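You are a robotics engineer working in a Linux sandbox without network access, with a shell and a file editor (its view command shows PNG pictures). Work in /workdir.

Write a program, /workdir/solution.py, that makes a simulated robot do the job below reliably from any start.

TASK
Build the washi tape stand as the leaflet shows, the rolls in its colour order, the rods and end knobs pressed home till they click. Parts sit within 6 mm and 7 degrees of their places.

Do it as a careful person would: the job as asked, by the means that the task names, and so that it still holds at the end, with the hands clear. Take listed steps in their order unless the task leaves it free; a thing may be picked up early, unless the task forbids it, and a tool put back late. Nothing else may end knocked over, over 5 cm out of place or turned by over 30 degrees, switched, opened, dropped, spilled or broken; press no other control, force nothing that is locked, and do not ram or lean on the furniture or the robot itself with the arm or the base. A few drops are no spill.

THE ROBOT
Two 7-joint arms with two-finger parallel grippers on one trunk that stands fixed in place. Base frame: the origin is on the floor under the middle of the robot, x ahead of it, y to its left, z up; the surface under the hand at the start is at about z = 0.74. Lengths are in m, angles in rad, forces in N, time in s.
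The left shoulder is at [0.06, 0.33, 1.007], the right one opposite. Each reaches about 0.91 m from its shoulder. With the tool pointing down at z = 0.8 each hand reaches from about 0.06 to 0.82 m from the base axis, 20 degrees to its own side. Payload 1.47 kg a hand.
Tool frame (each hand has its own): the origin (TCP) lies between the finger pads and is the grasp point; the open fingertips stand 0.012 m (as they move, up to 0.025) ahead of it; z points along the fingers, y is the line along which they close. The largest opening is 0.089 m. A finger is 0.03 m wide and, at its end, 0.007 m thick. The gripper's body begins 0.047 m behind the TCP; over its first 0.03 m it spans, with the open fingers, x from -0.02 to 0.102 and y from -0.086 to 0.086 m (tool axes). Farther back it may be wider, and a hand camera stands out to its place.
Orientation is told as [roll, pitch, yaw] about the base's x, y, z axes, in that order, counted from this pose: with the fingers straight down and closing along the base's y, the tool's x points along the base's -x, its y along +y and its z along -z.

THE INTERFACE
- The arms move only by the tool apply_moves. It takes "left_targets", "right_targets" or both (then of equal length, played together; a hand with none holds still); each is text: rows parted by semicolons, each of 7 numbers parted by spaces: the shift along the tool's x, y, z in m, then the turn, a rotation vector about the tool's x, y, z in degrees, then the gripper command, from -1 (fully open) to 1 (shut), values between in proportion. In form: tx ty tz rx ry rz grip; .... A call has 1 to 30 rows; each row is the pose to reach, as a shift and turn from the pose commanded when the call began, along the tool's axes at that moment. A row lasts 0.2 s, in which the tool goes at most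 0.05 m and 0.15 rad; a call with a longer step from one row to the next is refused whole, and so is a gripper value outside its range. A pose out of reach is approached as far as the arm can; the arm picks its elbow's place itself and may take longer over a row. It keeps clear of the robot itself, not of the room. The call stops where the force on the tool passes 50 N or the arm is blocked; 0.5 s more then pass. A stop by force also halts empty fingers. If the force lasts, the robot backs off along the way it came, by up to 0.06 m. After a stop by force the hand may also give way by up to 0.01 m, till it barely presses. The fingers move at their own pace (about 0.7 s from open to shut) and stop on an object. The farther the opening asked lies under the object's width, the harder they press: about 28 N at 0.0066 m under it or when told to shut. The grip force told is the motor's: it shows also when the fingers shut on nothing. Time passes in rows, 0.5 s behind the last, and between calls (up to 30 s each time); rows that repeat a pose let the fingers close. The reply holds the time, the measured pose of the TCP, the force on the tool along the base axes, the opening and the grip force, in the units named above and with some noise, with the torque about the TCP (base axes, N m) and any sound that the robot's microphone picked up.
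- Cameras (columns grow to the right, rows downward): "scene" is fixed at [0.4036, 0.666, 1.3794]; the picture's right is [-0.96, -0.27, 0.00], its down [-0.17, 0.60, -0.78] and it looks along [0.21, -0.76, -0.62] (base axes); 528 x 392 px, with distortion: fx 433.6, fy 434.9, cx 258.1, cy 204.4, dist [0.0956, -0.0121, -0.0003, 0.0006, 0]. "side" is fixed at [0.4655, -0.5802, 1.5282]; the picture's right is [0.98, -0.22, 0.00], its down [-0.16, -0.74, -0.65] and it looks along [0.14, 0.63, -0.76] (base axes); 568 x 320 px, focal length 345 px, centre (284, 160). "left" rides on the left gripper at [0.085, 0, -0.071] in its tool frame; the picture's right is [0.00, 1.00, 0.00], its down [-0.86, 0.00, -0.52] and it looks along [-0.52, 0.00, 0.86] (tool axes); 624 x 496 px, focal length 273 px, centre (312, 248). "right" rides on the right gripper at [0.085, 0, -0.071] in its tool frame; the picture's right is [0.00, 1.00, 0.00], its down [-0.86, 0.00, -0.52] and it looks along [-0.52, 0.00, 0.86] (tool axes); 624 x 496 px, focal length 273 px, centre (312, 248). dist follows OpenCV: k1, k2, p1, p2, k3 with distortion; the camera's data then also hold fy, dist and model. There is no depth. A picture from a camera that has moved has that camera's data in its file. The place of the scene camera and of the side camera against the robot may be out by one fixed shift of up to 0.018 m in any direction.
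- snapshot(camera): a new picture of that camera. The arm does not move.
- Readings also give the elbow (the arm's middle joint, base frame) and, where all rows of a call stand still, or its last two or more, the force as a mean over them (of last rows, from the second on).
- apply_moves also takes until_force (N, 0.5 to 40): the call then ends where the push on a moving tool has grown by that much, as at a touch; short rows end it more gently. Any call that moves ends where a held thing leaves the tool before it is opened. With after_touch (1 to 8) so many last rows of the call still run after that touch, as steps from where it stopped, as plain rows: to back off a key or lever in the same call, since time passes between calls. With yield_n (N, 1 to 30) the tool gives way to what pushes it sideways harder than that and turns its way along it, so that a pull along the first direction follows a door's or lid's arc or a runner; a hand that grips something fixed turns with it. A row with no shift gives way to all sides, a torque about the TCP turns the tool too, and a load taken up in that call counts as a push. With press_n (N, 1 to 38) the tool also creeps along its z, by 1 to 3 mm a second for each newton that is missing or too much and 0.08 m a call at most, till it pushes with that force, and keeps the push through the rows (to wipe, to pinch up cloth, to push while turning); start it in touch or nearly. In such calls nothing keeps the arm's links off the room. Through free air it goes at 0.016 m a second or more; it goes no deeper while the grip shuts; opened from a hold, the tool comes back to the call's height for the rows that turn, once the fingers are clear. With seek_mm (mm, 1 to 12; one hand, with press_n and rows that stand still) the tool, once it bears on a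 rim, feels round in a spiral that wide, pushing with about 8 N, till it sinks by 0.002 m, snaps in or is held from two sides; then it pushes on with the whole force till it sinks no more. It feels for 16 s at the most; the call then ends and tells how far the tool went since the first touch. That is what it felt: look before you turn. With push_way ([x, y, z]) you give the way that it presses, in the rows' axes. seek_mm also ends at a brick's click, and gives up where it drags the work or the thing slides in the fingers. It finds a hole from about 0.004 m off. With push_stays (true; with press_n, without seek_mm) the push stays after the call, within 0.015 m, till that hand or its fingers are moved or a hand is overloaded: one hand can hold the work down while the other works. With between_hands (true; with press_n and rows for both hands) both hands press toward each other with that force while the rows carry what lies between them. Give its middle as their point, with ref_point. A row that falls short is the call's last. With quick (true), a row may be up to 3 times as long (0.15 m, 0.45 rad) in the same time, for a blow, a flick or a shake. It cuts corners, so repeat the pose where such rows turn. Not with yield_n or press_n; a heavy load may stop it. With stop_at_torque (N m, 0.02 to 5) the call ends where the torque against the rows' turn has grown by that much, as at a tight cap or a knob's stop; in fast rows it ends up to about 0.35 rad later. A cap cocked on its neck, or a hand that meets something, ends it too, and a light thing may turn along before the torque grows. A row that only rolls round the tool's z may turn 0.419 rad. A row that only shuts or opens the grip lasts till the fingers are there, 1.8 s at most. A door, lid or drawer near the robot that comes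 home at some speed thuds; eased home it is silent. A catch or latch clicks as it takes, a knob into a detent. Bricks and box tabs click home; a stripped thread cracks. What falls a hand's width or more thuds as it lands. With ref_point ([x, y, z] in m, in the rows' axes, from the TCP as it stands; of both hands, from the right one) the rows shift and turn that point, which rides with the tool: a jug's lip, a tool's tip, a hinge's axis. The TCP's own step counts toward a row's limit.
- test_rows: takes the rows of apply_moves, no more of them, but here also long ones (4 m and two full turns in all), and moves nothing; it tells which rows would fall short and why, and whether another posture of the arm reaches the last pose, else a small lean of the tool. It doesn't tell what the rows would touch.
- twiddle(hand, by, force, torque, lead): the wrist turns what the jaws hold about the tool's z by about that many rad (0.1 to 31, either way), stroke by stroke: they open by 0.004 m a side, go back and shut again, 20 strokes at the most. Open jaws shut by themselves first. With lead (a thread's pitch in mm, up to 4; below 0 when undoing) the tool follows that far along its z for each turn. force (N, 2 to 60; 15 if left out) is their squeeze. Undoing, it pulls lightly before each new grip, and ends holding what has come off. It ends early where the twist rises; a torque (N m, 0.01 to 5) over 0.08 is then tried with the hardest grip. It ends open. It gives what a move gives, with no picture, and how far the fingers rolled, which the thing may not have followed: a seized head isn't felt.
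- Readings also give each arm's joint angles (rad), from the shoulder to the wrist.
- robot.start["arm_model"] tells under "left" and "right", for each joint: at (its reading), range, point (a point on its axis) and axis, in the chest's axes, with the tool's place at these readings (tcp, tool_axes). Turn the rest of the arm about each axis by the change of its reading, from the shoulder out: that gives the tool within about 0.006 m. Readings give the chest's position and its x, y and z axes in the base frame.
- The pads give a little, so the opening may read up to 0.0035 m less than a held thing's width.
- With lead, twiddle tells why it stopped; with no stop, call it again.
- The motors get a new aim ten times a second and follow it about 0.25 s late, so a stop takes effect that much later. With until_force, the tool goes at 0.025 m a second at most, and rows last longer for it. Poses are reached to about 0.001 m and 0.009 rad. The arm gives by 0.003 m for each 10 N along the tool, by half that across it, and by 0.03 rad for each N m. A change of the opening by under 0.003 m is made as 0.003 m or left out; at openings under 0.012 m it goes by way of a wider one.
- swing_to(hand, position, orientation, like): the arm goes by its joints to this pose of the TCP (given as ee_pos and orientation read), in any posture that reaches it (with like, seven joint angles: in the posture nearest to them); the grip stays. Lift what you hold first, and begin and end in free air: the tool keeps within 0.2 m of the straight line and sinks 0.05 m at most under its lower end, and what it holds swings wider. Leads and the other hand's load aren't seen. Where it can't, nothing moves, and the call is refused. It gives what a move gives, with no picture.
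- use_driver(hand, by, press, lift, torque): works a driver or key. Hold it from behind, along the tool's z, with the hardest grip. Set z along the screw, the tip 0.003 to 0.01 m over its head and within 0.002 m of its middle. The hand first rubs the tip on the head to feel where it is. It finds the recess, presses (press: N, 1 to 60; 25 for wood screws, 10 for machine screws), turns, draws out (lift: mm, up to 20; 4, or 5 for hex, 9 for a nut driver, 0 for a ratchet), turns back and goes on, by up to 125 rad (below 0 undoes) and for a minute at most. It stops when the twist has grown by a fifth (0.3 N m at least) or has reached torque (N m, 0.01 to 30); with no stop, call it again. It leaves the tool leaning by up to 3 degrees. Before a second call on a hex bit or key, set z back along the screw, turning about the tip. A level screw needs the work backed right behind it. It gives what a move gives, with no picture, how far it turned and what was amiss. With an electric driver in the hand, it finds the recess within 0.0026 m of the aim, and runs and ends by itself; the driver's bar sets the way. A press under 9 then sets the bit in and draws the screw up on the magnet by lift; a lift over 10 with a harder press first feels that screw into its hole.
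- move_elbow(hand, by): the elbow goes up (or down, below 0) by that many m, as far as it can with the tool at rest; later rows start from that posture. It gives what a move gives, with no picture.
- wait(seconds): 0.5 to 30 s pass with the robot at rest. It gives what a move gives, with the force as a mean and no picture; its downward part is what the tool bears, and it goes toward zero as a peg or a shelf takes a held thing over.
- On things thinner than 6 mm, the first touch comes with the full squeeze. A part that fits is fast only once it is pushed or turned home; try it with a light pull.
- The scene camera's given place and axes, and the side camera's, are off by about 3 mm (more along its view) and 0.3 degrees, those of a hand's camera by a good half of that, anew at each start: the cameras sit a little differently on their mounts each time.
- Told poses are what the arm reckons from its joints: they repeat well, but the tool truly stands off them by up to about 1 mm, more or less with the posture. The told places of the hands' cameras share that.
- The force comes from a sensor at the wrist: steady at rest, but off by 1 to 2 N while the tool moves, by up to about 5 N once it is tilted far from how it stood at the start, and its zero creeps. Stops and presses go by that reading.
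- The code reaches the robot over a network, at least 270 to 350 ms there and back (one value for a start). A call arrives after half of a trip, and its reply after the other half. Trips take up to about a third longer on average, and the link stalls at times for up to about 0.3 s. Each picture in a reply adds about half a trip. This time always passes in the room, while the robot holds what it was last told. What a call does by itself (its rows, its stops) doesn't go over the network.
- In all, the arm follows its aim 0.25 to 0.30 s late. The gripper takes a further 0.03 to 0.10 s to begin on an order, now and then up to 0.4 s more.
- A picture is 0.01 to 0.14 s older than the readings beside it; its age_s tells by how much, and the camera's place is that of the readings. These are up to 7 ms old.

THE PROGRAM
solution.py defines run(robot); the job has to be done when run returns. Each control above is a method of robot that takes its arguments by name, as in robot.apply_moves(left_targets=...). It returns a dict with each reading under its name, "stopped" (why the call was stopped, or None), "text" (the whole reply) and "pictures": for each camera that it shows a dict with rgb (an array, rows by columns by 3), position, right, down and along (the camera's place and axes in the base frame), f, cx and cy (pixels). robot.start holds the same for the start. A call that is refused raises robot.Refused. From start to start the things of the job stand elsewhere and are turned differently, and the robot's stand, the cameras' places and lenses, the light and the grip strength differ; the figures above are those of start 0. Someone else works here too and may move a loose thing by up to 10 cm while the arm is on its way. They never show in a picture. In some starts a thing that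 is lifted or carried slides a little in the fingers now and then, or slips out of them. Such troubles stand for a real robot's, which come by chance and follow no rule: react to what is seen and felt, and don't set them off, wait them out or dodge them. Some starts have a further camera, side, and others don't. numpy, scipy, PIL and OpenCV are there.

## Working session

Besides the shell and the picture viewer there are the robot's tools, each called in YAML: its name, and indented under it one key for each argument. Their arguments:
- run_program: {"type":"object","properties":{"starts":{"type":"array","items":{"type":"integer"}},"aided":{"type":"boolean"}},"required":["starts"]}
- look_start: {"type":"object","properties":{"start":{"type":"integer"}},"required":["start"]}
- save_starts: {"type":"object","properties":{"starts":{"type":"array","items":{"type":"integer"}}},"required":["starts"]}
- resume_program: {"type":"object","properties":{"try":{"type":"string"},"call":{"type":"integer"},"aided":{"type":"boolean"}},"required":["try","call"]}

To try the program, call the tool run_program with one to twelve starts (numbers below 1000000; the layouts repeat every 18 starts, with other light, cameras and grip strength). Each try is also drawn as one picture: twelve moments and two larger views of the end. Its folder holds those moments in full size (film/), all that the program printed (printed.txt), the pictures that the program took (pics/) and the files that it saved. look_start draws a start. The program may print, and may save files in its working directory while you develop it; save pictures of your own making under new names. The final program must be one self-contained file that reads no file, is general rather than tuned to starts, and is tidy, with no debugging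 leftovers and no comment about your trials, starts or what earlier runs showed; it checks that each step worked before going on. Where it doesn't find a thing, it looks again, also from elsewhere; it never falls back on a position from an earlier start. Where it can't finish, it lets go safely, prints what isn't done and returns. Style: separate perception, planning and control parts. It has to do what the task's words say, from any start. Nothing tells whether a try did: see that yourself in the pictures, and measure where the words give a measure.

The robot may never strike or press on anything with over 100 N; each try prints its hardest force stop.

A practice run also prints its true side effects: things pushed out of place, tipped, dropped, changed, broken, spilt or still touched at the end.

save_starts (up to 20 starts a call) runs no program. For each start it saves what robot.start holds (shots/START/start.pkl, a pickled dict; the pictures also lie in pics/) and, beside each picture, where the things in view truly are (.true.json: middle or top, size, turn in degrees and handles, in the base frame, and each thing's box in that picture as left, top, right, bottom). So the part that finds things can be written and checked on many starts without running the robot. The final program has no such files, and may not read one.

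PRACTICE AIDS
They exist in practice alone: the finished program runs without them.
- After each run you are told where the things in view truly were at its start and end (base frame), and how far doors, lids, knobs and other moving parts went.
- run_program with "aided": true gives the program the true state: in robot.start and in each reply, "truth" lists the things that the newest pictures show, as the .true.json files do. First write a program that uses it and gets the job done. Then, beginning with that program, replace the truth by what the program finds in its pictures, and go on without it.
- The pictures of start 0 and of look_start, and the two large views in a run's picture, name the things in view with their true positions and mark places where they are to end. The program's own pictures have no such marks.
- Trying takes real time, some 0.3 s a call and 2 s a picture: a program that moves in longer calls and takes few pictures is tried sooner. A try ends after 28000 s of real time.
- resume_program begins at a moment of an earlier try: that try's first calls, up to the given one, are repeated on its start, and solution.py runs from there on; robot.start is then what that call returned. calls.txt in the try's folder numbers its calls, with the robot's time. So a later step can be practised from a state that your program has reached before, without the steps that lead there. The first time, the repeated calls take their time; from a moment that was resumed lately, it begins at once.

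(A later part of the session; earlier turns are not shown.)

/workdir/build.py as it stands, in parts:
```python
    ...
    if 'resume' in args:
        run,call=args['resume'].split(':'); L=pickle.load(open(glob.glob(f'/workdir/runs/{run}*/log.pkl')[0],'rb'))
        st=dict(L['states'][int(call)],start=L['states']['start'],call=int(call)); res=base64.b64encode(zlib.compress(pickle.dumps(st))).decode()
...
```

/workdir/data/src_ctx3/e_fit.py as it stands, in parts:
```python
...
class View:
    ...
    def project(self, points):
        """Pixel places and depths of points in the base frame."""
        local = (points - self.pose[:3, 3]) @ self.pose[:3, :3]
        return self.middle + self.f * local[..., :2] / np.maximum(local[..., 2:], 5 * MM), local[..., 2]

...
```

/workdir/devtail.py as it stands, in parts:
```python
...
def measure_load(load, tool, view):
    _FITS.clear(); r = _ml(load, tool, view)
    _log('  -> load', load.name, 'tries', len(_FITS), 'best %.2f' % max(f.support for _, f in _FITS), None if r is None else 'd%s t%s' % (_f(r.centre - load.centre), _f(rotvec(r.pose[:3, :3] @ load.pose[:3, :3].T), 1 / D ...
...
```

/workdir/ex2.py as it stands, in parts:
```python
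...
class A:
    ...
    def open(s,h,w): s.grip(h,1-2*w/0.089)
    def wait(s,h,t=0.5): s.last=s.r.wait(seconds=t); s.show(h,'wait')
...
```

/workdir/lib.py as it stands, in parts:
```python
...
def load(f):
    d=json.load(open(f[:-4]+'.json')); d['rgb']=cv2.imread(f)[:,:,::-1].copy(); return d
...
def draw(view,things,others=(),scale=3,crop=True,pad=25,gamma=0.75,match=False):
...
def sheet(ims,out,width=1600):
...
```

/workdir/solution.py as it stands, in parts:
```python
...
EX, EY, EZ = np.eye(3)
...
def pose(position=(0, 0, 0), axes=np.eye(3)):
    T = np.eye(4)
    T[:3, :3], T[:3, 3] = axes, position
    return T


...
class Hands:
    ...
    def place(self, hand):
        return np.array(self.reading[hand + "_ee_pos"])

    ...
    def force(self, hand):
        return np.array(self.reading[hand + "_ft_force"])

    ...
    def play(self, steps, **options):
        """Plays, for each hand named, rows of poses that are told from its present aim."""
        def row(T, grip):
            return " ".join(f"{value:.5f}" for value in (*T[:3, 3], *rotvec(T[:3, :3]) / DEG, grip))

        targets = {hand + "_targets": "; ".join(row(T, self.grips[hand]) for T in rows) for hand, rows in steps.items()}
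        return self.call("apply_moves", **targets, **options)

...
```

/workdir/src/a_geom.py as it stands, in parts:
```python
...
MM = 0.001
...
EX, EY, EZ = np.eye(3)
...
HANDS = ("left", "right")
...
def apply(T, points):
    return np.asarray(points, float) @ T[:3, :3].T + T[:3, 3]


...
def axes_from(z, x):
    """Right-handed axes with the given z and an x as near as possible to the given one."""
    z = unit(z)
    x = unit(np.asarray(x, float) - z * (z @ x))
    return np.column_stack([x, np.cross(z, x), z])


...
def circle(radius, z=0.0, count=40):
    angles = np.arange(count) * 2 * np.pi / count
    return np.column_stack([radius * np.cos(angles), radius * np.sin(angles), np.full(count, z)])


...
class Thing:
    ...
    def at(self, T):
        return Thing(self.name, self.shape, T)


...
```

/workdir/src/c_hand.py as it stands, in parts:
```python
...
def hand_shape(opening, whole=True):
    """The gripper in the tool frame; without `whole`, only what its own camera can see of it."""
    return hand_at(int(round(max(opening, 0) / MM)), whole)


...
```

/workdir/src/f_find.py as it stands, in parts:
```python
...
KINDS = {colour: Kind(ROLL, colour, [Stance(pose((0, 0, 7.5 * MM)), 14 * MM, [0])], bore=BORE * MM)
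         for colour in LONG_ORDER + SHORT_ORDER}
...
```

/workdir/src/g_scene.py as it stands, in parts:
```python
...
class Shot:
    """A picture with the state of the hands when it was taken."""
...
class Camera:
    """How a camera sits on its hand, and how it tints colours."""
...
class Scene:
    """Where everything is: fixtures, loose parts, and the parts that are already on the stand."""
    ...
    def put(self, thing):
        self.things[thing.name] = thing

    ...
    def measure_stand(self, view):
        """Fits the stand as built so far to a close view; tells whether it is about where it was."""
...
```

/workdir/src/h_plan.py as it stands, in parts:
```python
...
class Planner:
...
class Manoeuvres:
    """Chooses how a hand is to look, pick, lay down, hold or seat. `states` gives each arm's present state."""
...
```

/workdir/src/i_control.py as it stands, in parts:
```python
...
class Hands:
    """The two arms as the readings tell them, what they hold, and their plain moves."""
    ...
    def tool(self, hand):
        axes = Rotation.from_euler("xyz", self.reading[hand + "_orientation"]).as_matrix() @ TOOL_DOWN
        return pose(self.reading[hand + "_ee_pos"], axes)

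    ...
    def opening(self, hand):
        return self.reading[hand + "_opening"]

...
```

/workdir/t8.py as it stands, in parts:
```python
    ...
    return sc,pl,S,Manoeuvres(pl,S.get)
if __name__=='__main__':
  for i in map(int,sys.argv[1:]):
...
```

```bash
cd /workdir; cat >> lib.py <<'EOF'
def runlog(run): return pickle.load(open(glob.glob(f'/workdir/runs/{run}*/log.pkl')[0],'rb'))
def restore(L,k):
    """scene, view, tool, loads at shot k (state before the picture was used)"""
    s=L['shots'][k]; st=s['state']; start=L['states']['start']
    cams={h:Camera.__new__(Camera) for h in HANDS}
    for h,c in cams.items(): c.mount,c.cast=st['cams'][h]
    sc=Scene(cams)
    for n,T in st['things'].items(): sc.put(Thing(n,KINDS[n].shape,T))
    sc.mounted=dict(st['mounted'])
    H=Hands.__new__(Hands); H.reading=st['reading']; H.widths=st['widths']; H.grips=st['grips']; H.loads={h:l and Thing(l[0],KINDS[l[0]].shape,l[1]) for h,l in st['loads'].items()}
    pic=dict(s['pic'],rgb=cv2.imdecode(np.frombuffer(s['pic']['rgb'],np.uint8),1)); hand=s['hand']
    screens=[Thing("hand", hand_shape(H.opening(e), whole=e != hand), H.tool(e)) for e in HANDS]+[l.at(H.tool(e)@l.pose) for e,l in H.loads.items() if l is not None]
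    shot=Shot(hand,pic,s['tool'],screens)
    return sc,(sc.view(shot) if 'board' in sc.things else None),H,shot
def mano(L,sc,H):
    pl=Planner(L['states']['start'],sc); return Manoeuvres(pl,H.state)
EOF
cat > ov.py <<'EOF'
"""ov.py RUN shot [shot..] [scale=2] [crop=name,name]: overlay of state after the shot was used"""
from lib import *
L=runlog(sys.argv[1]); args=dict(a.split('=') for a in sys.argv[2:] if '=' in a); ims=[]
for k in [int(a) for a in sys.argv[2:] if '=' not in a]:
    sc,view,H,shot=restore(L,k); hand=shot.hand; things=[]
    if H.loads[hand] is not None:
        l=measure_load(H.loads[hand],shot.tool,view); things.append(view.screens.pop())
    if len(sc.mounted)>1 or things: sc.measure_stand(view)
    things+=[t for t in sc.things.values()]
    sc_=float(args.get('scale',1.25))
    if 'crop' in args:
        im=draw(view,[t for t in things if t.name in args['crop'].split(',')] if args.get('raw')!='1' else [],things,scale=sc_,crop=False)
        P=np.vstack([view.project(apply(t.pose,t.shape.corners))[0] for t in things if t.name in args['crop'].split(',')])
        lo=np.maximum((P.min(0)-12)*sc_,0).astype(int); hi=((P.max(0)+12)*sc_).astype(int); im=im[lo[1]:hi[1],lo[0]:hi[0]].copy()
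    else: im=draw(view,things if args.get('raw')!='1' else [],things,scale=sc_,crop=False)
    cv2.putText(im,str(k),(5,20),0,0.7,(0,255,0),2); ims.append(im)
sheet(ims,'v/a.png')
EOF
python3 ov.py 021 9 scale=2.5; ls -la --time-style=full-iso runs | tail -26 | awk '{print $7,$9}' | tr '\n' ' '
```

```text
16:51:48.739420067 015_start10 16:58:37.383437303 016_start10 17:05:44.907455336 017_start10 17:13:35.615475189 018_start0 17:13:35.579475188 018_start1 17:12:52.755473381 018_start2 17:14:13.775476799 018_start3 17:13:38.279475302 018_start4 17:13:23.667474685 018_start5 17:12:54.687473463 018_start6 17:12:39.095472805 018_start7 17:12:54.735473465 018_start8 17:15:48.607480799 019_start10 17:16:24.587482316 019_start11 17:15:51.419480917 019_start12 17:16:28.483482480 019_start13 17:15:52.055480944 019_start14 17:16:27.639482445 019_start15 17:16:30.919482583 019_start16 17:17:08.199484156 019_start17 17:17:04.967484019 019_start5 17:15:50.587480882 019_start7 17:17:00.823483845 019_start9 17:28:20.355512506 020_start10 17:28:20.935512531 020_start3 18:47:04.011711742 021_start7 
```

View /workdir/v/a.png

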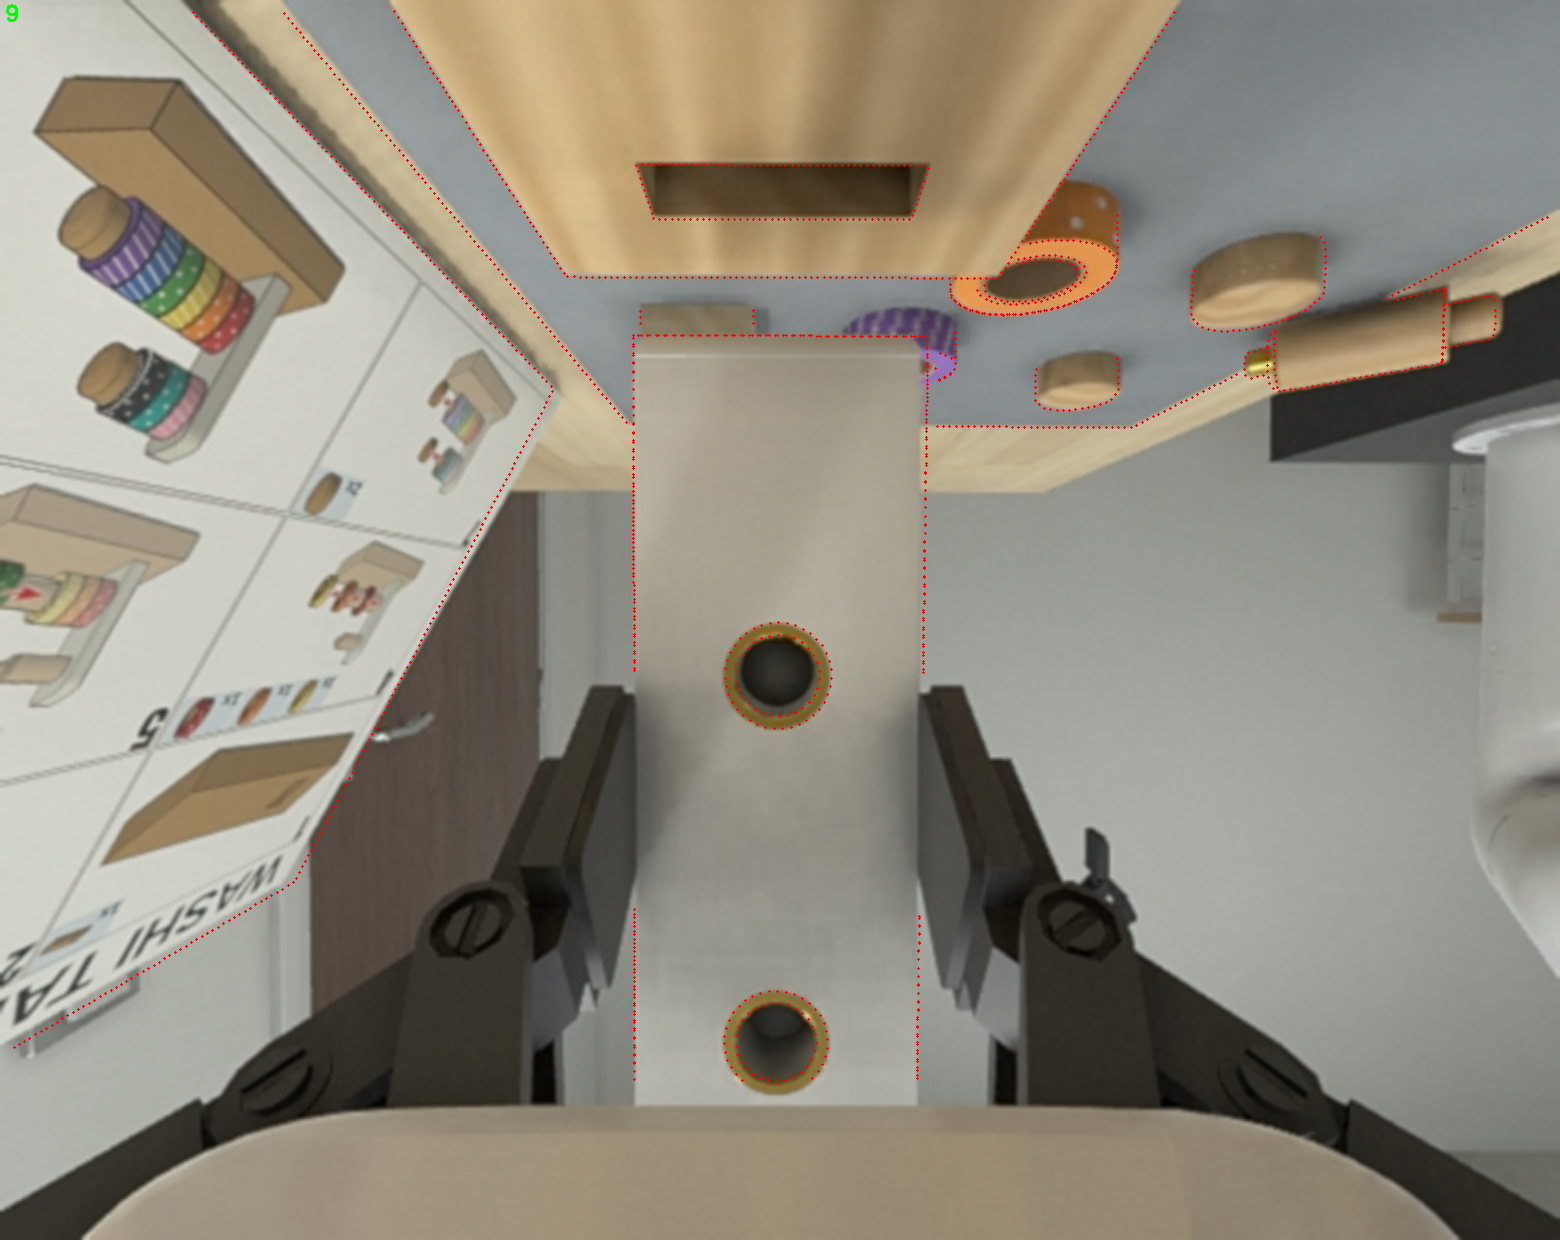

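```bash
cd /workdir; grep -E "stopped in|advance short" runs/021_start7/log.txt | cut -c1-75 | paste - - | awk '{print $1,$4,$5,$6,$8,$9,$10,$(NF-1)}' | head -26; for r in 007 008 009 010; do echo == $r; grep -n "def run" -A40 runs/${r}_start10/solution.py | grep -n -i -E "seek|until|press" | cut -c1-200; done; tail -n 22 runs/009_start10/printed.txt | cut -c1-260
```

```text
44 R[550.4 28.3 864.1] F[-2.0 0.0 0.2] 23.6
52 R[550.2 28.2 864.3] F[-1.8 0.1 0.3] 23.8
58 R[551.5 28.2 864.4] F[-1.8 0.2 0.1] 24.0
66 R[550.5 30.2 864.3] F[-2.1 0.2 0.3] 23.9
74 R[549.3 28.2 864.2] F[-2.1 -0.1 0.1] 23.5
82 R[550.7 27.7 864.3] F[-2.1 0.2 0.3] 23.7
90 R[552.8 28.4 864.3] F[-1.9 0.1 0.0] 23.9
98 R[551.3 31.2 864.5] F[-2.1 0.1 0.1] 23.9
105 R[549.7 30.4 864.2] F[-2.1 0.1 -0.2] 23.9
113 R[548.5 27.5 864.5] F[-1.9 0.3 0.2] 23.9
121 R[548.6 26.3 864.3] F[-1.9 -0.2 0.3] 23.9
129 R[551.8 26.8 864.4] F[-2.1 0.6 -0.3] 24.0
138 R[549.9 28.5 864.4] F[-2.4 0.0 0.3] 24.1
146 R[550.2 28.4 864.1] F[-2.2 0.4 0.1] 23.8
154 R[551.0 28.5 864.1] F[-1.9 -0.2 0.2] 23.7
162 R[549.7 30.0 864.1] F[-2.2 -0.2 0.4] 23.7
170 R[549.1 27.8 862.1] F[-1.7 0.0 0.4] 21.6
177 R[550.3 26.5 864.0] F[-2.3 -0.1 0.5] 23.7
183 R[552.2 28.6 864.3] F[-2.1 0.3 0.0] 23.9
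190 R[551.1 30.7 864.4] F[-1.9 0.4 -0.3] 24.1
196 R[549.2 30.7 864.0] F[-2.3 -0.1 0.5] 23.6
204 R[548.7 28.1 864.0] F[-2.1 0.1 0.4] 23.5
212 R[549.0 27.1 864.1] F[-1.6 0.5 0.2] 23.8
220 R[551.2 26.3 864.3] F[-2.1 0.6 -0.2] 24.1
227 R[550.2 28.6 864.0] F[-2.3 -0.2 0.0] 23.7
235 R[549.9 28.6 864.3] F[-2.3 0.2 0.6] 23.7
== 007
22:208-    a.move('right',pose(p+[0,0,-0.03],R),step=0.002,until_force=10)
== 008
14:200-    a.rel('right',[0,0,-0.035],step=0.002,until_force=10)
== 009
== 010
move 61.3 right [0.4495, -0.0181, 0.8571] [3.14, 1.567, 1.571] F [0.4, 0.5, 0.5] T [-0.08, -0.01, 0.07] o 0.0699 0.1  
move 63.4 right [0.3999, -0.0479, 0.9769] [-1.937, 1.571, 2.775] F [0.6, 0.0, 0.4] T [-0.05, -0.01, 0.1] o 0.0703 0.1  
   truth upright [0.45, 0.048, 0.832] -123.0 90 [0.756, 0.908]
swing 65.6 left [0.2498, 0.55, 1.0496] [0.0, -0.002, 0.0] F [0.1, 0.4, 0.1] T [-0.05, 0.01, 0.0] o 0.0888 0.1  
    like [-0.8521 -0.6502 -0.0047  2.3725 -0.0029  1.419   2.2861] got [-0.859 -0.651  0.     2.375  0.     1.417  2.283] err (np.float64(0.0004472135954999211), np.float64(0.0019999999999999996))
Traceback (most recent call last):
  File "solution.py", line 198, in run
    a.swing('right',pose(p-0.06*z+[0,0,0.13],R))
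    ~~~~~~~^^^^^^^^^^^^^^^^^^^^^^^^^^^^^^^^^^^^^
  File "solution.py", line 185, in swing
    s.last=s.r.swing_to(hand=h,position=[float(v) for v in T[:3,3]],orientation=[float(v) for v in R2ori(T[:3,:3])],like=[float(v) for v in q])
           ~~~~~~~~~~~~^^^^^^^^^^^^^^^^^^^^^^^^^^^^^^^^^^^^^^^^^^^^^^^^^^^^^^^^^^^^^^^^^^^^^^^^^^^^^^^^^^^^^^^^^^^^^^^^^^^^^^^^^^^^^^^^^^^^^^^^
Refused: it found no way there; nothing moved
```

```bash
cd /workdir; ls runs/021_start7/film; python3 - <<'EOF'
import cv2,glob
f=sorted(glob.glob('/workdir/runs/021_start7/film/*'))
im=cv2.imread('/workdir/runs/021_start7/film.png'); print(im.shape)
EOF
```

```text
00_0s.png
01_26s.png
02_66s.png
03_89s.png
04_113s.png
05_144s.png
06_192s.png
07_239s.png
08_297s.png
09_367s.png
10_477s.png
11_560s.png
(1000, 1280, 3)
```

```bash
cd /workdir; for r in 006 007 008; do echo == $r; grep -n "def run" -A40 runs/${r}_start10/solution.py | cut -c1-170 | tail -n 22; tail -n 12 runs/${r}_start10/printed.txt | cut -c1-200; done; python3 ov.py 021 9 scale=8 crop=upright raw=1; python3 -c "
import cv2; im=cv2.imread('/workdir/v/a.png'); print(im.shape); cv2.imwrite('/workdir/v/a.png',im[:420])"
```

```text
== 006
187:def run(robot):
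188-    a=A(robot)
189-    T={t['name']:np.array(t['centre']) for t in robot.start['truth']}
190-    b=T['stand base']
191-    a.swing('left',pose([0.35,0.45,1.05],TOOL_DOWN))
192-    R=ori2R([0,0,np.pi/2])
193-    a.swing('right',pose(b+[0,-0.105,0.13],R))
194-    a.move('right',pose(b+[0,-0.105,0.1],R),g=1)
195-    a.move('right',pose(b+[0,-0.105,0.028],R),g=1)
196-    a.move('right',pose(b+[0,-0.085,0.028],R),step=0.002,until_force=20)
197-    a.wait('right')
198-    a.truth(['stand base','project board'])
199-    a.rel('right',[0,-0.01,0])
200-    a.rel('right',[0,0,0.1])
swing 6.7 left [0.3496, 0.4503, 1.0495] [0.0, -0.004, 0.002] F [0.3, 0.3, 0.1] T [-0.03, 0.05, 0.01] o 0.0888 0.0  
    like [-0.844  -0.6087  0.3378  2.3135  0.193   1.4126  2.5469] got [-0.846 -0.613  0.337  2.318  0.195  1.41   2.545] err (np.float64(0.0007071067811864697), np.float64(0.004472135358714546))
swing 13.1 right [0.4501, -0.1044, 0.894] [-0.004, 0.002, 1.569] F [-0.1, -0.4, -0.2] T [0.06, -0.01, 0.0] o 0.0888 0.0  
    like [ 0.5273  0.0269 -0.0042  2.2318 -0.      0.8828  2.0944] got [ 0.737  0.028 -0.213  2.232  0.003  0.881  2.096] err (np.float64(0.0006082762530298097), np.float64(0.004817925759949952))
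move 14.6 right [0.4498, -0.1054, 0.864] [0.003, 0.0, 1.571] F [-0.1, -0.1, 0.0] T [0.03, -0.01, 0.0] o 0.0 22.7  
move 16.2 right [0.4501, -0.1054, 0.7918] [0.003, -0.002, 1.571] F [-0.4, 0.0, 0.2] T [0.0, -0.05, 0.0] o 0.0 22.8  
move 19.5 right [0.4497, -0.085, 0.7923] [0.003, 0.0, 1.571] F [-0.4, -2.8, 0.6] T [-0.03, -0.01, 0.0] o 0.0 21.7  
wait 20.9 right [0.4497, -0.085, 0.7923] [0.003, 0.0, 1.571] F [-0.3, -2.9, 0.5] T [0.0, 0.01, 0.0] o 0.0 21.9  
   truth stand base [0.45, 0.009, 0.764] -90.0 0 [0.749, 0.78]
   truth project board [0.39, 0.0, 0.752] -90.0 0 [0.74, 0.765]
move 22.7 right [0.4495, -0.0947, 0.7924] [0.003, -0.002, 1.571] F [-0.1, -0.2, 0.2] T [0.03, -0.01, -0.01] o 0.0 22.6  
move 24.6 right [0.449, -0.0946, 0.8923] [0.002, -0.002, 1.569] F [0.0, -0.1, -0.2] T [0.01, 0.01, 0.0] o 0.0 22.1  
== 007
190-    b=T['stand base']
191-    a.swing('left',pose([0.35,0.45,1.05],TOOL_DOWN))
192-    R=axes_from(-EZ,EY)
193-    p=np.array([0.305,-0.075+0.100,0.749+0.0255])
194-    a.swing('right',pose(p+[0,0,0.12],R))
195-    a.move('right',pose(p+[0,0,0.03],R),g=-0.5)
196-    a.snap('right')
197-    a.move('right',pose(p,R),step=0.01)
198-    a.grip('right',1)
199-    a.snap('right')
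200-    a.rel('right',[0,0,0.15])
201-    a.truth(['upright'],'right')
202-    R=axes_from(EY,EZ)
203-    p=np.array([b[0],b[1]+0.048-0.0177,0.78+0.100])
204-    a.swing('right',pose(p+[0,0,0.1],R))
205-    a.move('right',pose(p+[0,0,0.01],R))
206-    a.move('right',pose(p+[0,0,0.006],R))
207-    a.truth(['upright','stand base'],'right')
208-    a.move('right',pose(p+[0,0,-0.03],R),step=0.002,until_force=10)
209-    a.wait('right')
210-    a.truth(['upright','stand base'],'right')
211-    a.snap('scene')
solution.py:204: UserWarning: Gimbal lock detected. Setting third angle to zero since it is not possible to uniquely determine all angles.
  a.swing('right',pose(p+[0,0,0.1],R))
swing 23.3 right [0.4502, 0.0305, 0.9801] [-0.208, 1.571, -1.78] F [-0.1, 0.2, -0.4] T [-0.08, 0.0, -0.01] o 0.05 27.8  
    like [ 0.3174  0.201  -0.003   2.3435  1.8341  1.3961 -2.5677] got [ 0.333  0.199 -0.017  2.344  1.838  1.395 -2.566] err (np.float64(0.00029999999999998084), np.float64(0.0012207833362855409))
move 25.2 right [0.4492, 0.0303, 0.8899] [-0.443, 1.571, -2.012] F [0.0, 0.2, -0.5] T [-0.06, -0.01, 0.01] o 0.05 28.3  
move 26.5 right [0.4509, 0.03, 0.8857] [-0.481, 1.571, -2.053] F [0.2, 0.2, -0.5] T [-0.06, 0.0, 0.05] o 0.05 27.9  
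   truth upright [0.451, 0.046, 0.861] -89.0 90 [0.785, 0.937]
   truth stand base [0.45, 0.0, 0.764] -90.0 0 [0.749, 0.78]
move 29.2 right [0.4507, 0.0305, 0.8809] [-0.452, 1.571, -2.017] F [0.1, 0.4, 0.1] T [-0.01, -0.03, 0.03] o 0.05 27.6 stopped in row 7 (right hand): the force on the tool changed by as much as was ask
wait 30.6 right [0.4507, 0.0304, 0.8809] [-0.386, 1.571, -1.955] F [0.1, 0.5, 0.2] T [-0.03, -0.02, 0.03] o 0.05 27.7  
   truth upright [0.451, 0.046, 0.856] -96.0 89 [0.78, 0.932]
   truth stand base [0.45, 0.0, 0.764] -90.0 0 [0.749, 0.78]
== 008
187:def run(robot):
188-    a=A(robot); a.g['right']=1
189-    a.show('right')
190-    def raw(d,hold=1,**kw):
191-        R=a.pose('right')[:3,:3]; d=R.T@np.array(d)
192-        a.last=robot.apply_moves(right_targets='; '.join(['%.5f %.5f %.5f 0 0 0 1'%tuple(d)]*(1+hold)),**kw); a.show('right',str(R@d))
193-    raw([0,0,0.004])
194-    for k in range(4): raw([0.0003,0,0])
195-    for k in range(8): raw([-0.0003,0,0])
196-    raw([0.0006,0,0])
197-    for k in range(3): raw([0,0.0005,0],hold=0)
198-    a.wait('right')
199-    a.truth(['upright','stand base'],'right')
200-    a.rel('right',[0,0,-0.035],step=0.002,until_force=10)
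201-    a.truth(['upright','stand base'],'right')
[-0.0003  0.      0.    ] 46.2 right [0.4496, 0.0304, 0.8846] [-0.482, 1.571, -2.052] F [0.4, 0.3, -0.7] T [-0.03, -0.02, 0.07] o 0.05 27.8  
[-0.0003 -0.     -0.    ] 47.5 right [0.4496, 0.0304, 0.8847] [-0.468, 1.571, -2.038] F [0.2, 0.2, -0.7] T [-0.03, -0.02, 0.04] o 0.05 27.6  
[0.0006 0.     0.    ] 48.8 right [0.4496, 0.0304, 0.8846] [-0.48, 1.571, -2.051] F [0.3, 0.3, -0.7] T [-0.03, -0.01, 0.05] o 0.05 28.2  
[-0.      0.0005 -0.    ] 49.9 right [0.4496, 0.0304, 0.8847] [-0.463, 1.571, -2.033] F [0.4, 0.2, -0.8] T [-0.02, -0.01, 0.08] o 0.05 27.9  
[-0.      0.0005  0.    ] 51.0 right [0.4501, 0.0313, 0.8844] [-0.544, 1.571, -2.115] F [0.3, -0.1, -0.7] T [-0.03, -0.01, 0.06] o 0.05 28.0  
[ 0.      0.0005 -0.    ] 52.1 right [0.4502, 0.0311, 0.8844] [-0.461, 1.571, -2.03] F [0.4, 0.3, -0.7] T [-0.03, -0.01, 0.07] o 0.05 27.6  
wait 53.5 right [0.4502, 0.0311, 0.8844] [-0.491, 1.571, -2.059] F [0.4, 0.2, -0.7] T [-0.04, -0.01, 0.07] o 0.05 28.2  
   truth upright [0.451, 0.047, 0.859] -99.0 89 [0.783, 0.936]
   truth stand base [0.45, 0.0, 0.764] -90.0 0 [0.749, 0.78]
move 58.5 right [0.4499, 0.032, 0.857] [-3.1, 1.566, 1.615] F [-0.1, 0.6, 1.0] T [0.02, -0.01, 0.07] o 0.05 27.6 stopped in row 18 (right hand): the force on the tool changed by as much as was asked; 
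   truth upright [0.45, 0.048, 0.832] -105.0 90 [0.756, 0.908]
   truth stand base [0.45, 0.0, 0.764] -90.0 0 [0.749, 0.78]
(2982, 1134, 3)
```

View /workdir/v/a.png

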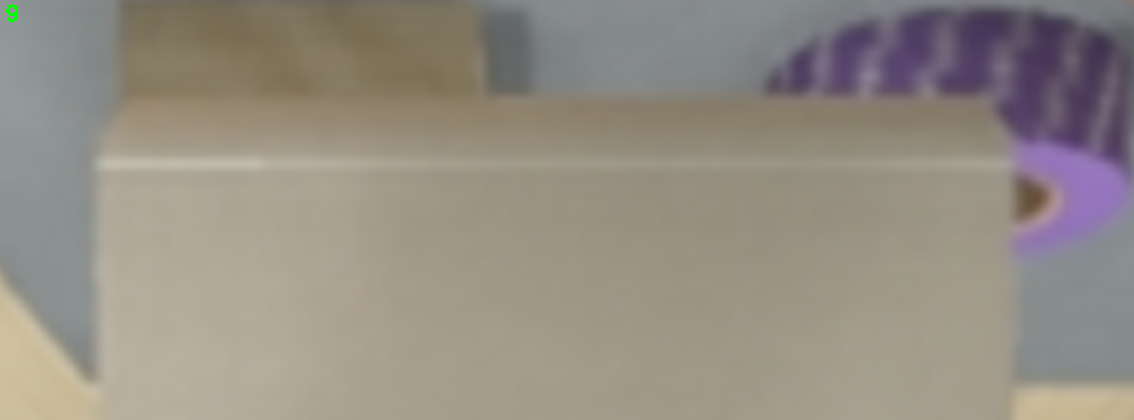

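```bash
cd /workdir; sed -n 40,47p runs/021_start7/calls.txt; cat > x1.py <<'EOF'
def run(robot):
    class R:
        Refused=robot.Refused
        def __getattr__(s,n): return getattr(robot,n)
    H=Hands(robot); H.reading=robot.wait(seconds=0.5); H.grips['right']=1
    def tr():
        for t in robot.snapshot(camera='right')['truth']:
            if t['name'] in('upright','stand base'): print({k:v for k,v in t.items() if k!='box'})
        print(H.place('right'),H.reading['right_orientation'],H.force('right'),H.reading['right_torque'])
    tr()
    R_=H.tool('right')[:3,:3]
    H.play({'right':[pose()]*5},press_n=10,seek_mm=4,push_way=[float(v) for v in -EZ@R_])
    print([l for l in H.reading['text'].split('\n') if not l.startswith(('left_','right_','chest'))])
    tr()
EOF
python3 - <<'EOF'
import glob
src=''.join(open(f).read() for f in sorted(glob.glob('/workdir/src/*.py')))
open('/workdir/solution.py','w').write(src+'\n'+open('/workdir/x1.py').read())
EOF
```

```text
40 76.8 s swing_to
41 78.1 s wait
42 78.4 s snapshot
43 79.9 s apply_moves
44 81.8 s apply_moves
45 83.5 s apply_moves
46 84.8 s wait
47 85.1 s snapshot
```

resume_program:
  try: "021_start7"
  call: 44
  aided: true

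```text
start 7: the program ran to its end; ended at 92 s after 4 calls; force stops 0; side effects: washi upright is still touched; picture: runs/022_start7/film.png
truly, at the start (base frame, m): upright middle [0.405, 0.001, 0.757], turned -90.0 degrees; washi roll middle [0.53, -0.367, 0.747], turned 66.0 degrees; washi roll middle [0.479, 0.116, 0.756], turned 1.0 degrees; washi roll middle [0.533, -0.269, 0.756], turned 50.0 degrees; washi roll middle [0.58, -0.135, 0.756], turned 90.0 degrees; washi roll middle [0.399, -0.124, 0.756], turned -3.0 degrees; washi roll middle [0.504, 0.189, 0.756], turned 165.0 degrees; washi roll middle [0.644, -0.256, 0.755], turned -46.0 degrees; washi roll middle [0.421, -0.342, 0.753], turned 116.0 degrees; washi roll middle [0.327, -0.11, 0.753], turned -161.0 degrees; long rod middle [0.58, 0.25, 0.809], turned 90.0 degrees; end knob middle [0.418, 0.225, 0.757], turned -133.0 degrees; short rod middle [0.342, 0.168, 0.761], turned -47.0 degrees; end knob middle [0.404, 0.134, 0.757], turned -105.0 degrees; stand base middle [0.55, 0.0, 0.764], turned -90.0 degrees; project board middle [0.49, 0.0, 0.752], turned -90.0 degrees
truly, at the end (base frame, m): upright middle [0.551, 0.044, 0.845], turned 101.0 degrees; washi roll middle [0.53, -0.367, 0.747], turned 66.0 degrees; washi roll middle [0.479, 0.116, 0.756], turned 1.0 degrees; washi roll middle [0.533, -0.269, 0.756], turned 50.0 degrees; washi roll middle [0.58, -0.135, 0.756], turned 90.0 degrees; washi roll middle [0.399, -0.124, 0.756], turned -3.0 degrees; washi roll middle [0.504, 0.189, 0.756], turned 165.0 degrees; washi roll middle [0.644, -0.256, 0.755], turned -46.0 degrees; washi roll middle [0.421, -0.343, 0.753], turned 116.0 degrees; washi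 roll middle [0.327, -0.11, 0.753], turned -161.0 degrees; long rod middle [0.58, 0.25, 0.809], turned 90.0 degrees; end knob middle [0.418, 0.225, 0.757], turned -133.0 degrees; short rod middle [0.343, 0.166, 0.761], turned -50.0 degrees; end knob middle [0.404, 0.134, 0.757], turned -105.0 degrees; stand base middle [0.55, 0.0, 0.764], turned -90.0 degrees; project board middle [0.49, 0.0, 0.752], turned -90.0 degrees
{'name': 'upright', 'centre': [0.551, 0.05, 0.856], 'size': [0.152, 0.05, 0.016], 'yaw': 76.0, 'tilt': 91, 'foot_top_z': [0.78, 0.932]}
{'name': 'stand base', 'centre': [0.55, 0.0, 0.764], 'size': [0.16, 0.1, 0.031], 'yaw': -90.0, 'tilt': 0, 'foot_top_z': [0.749, 0.78]}
[0.5503 0.0285 0.864 ] [-0.012, -1.066, 1.578] [-2.4  0.4  0.1] [0.04, -0.11, -0.24]
['time: 91.5', "right joints allow a turn about the tool's z of: [2.269, -3.84]", 'the right tool went since the first touch: [0.0002, -0.0051, -0.0115]', 'stopped in row 5 (right hand): it sank and bears again, or is held from two sides; the commanded pose is now the measured one']
{'name': 'upright', 'centre': [0.551, 0.044, 0.845], 'size': [0.152, 0.05, 0.016], 'yaw': 101.0, 'tilt': 93, 'foot_top_z': [0.768, 0.922]}
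{'name': 'stand base', 'centre': [0.55, 0.0, 0.764], 'size': [0.16, 0.1, 0.031], 'yaw': -90.0, 'tilt': 0, 'foot_top_z': [0.749, 0.78]}
[0.5508 0.0229 0.8526] [0.012, -1.098, 1.555] [-1.8  0.9  0.5] [-0.04, -0.19, -0.29]
```

```bash
cd /workdir; cat > rect.py <<'EOF'
from lib import *
def rectify(view,T,u,v,origin,us,vs,res=0.1,step=5):
    a=np.arange(*us,res); b=np.arange(*vs,res)
    P=(np.array(origin)+a[None,:,None]*np.array(u)+b[:,None,None]*np.array(v))*MM
    px,_=view.project(apply(T,P)); im=cv2.remap(view.rgb,(px[...,0]-.5).astype(np.float32),(px[...,1]-.5).astype(np.float32),cv2.INTER_CUBIC)
    im=np.clip((im-im.min())*255/(im.max()-im.min()),0,255).astype(np.uint8)[:,:,::-1].copy()
    for k in range(int(np.ceil(us[0])),int(us[1])):
        x=int((k-us[0])/res); cv2.line(im,(x,0),(x,14 if k%step==0 else 6),(0,0,255),1)
        if k%(2*step)==0: cv2.putText(im,str(k),(x-8,26),0,0.4,(0,0,255),1)
        if k%step==0:
            for j in range(int(np.ceil(vs[0])),int(vs[1])):
                if j%step==0: cv2.circle(im,(x,int((j-vs[0])/res)),1,(0,0,255),-1)
    for j in range(int(np.ceil(vs[0])),int(vs[1])):
        y=int((j-vs[0])/res); cv2.line(im,(0,y),(14 if j%step==0 else 6,y),(0,0,255),1)
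        if j%(2*step)==0: cv2.putText(im,str(j),(16,y+4),0,0.4,(0,0,255),1)
    return im
if __name__=='__main__':
    L=runlog('021'); ims=[]
    T=pose((0.405,0.001,0.757),axes_from(EY,EX))
    for k in (8,4):
        sc,view,H,shot=restore(L,k)
        ims.append(rectify(view,T,(0,0,1),(1,0,0),(0,8*np.sign(T[2,1]),0),(-84,84),(-31,31),0.11))
    sheet(ims,'v/a.png')
EOF
python3 rect.py
```

```text
(no output)
```

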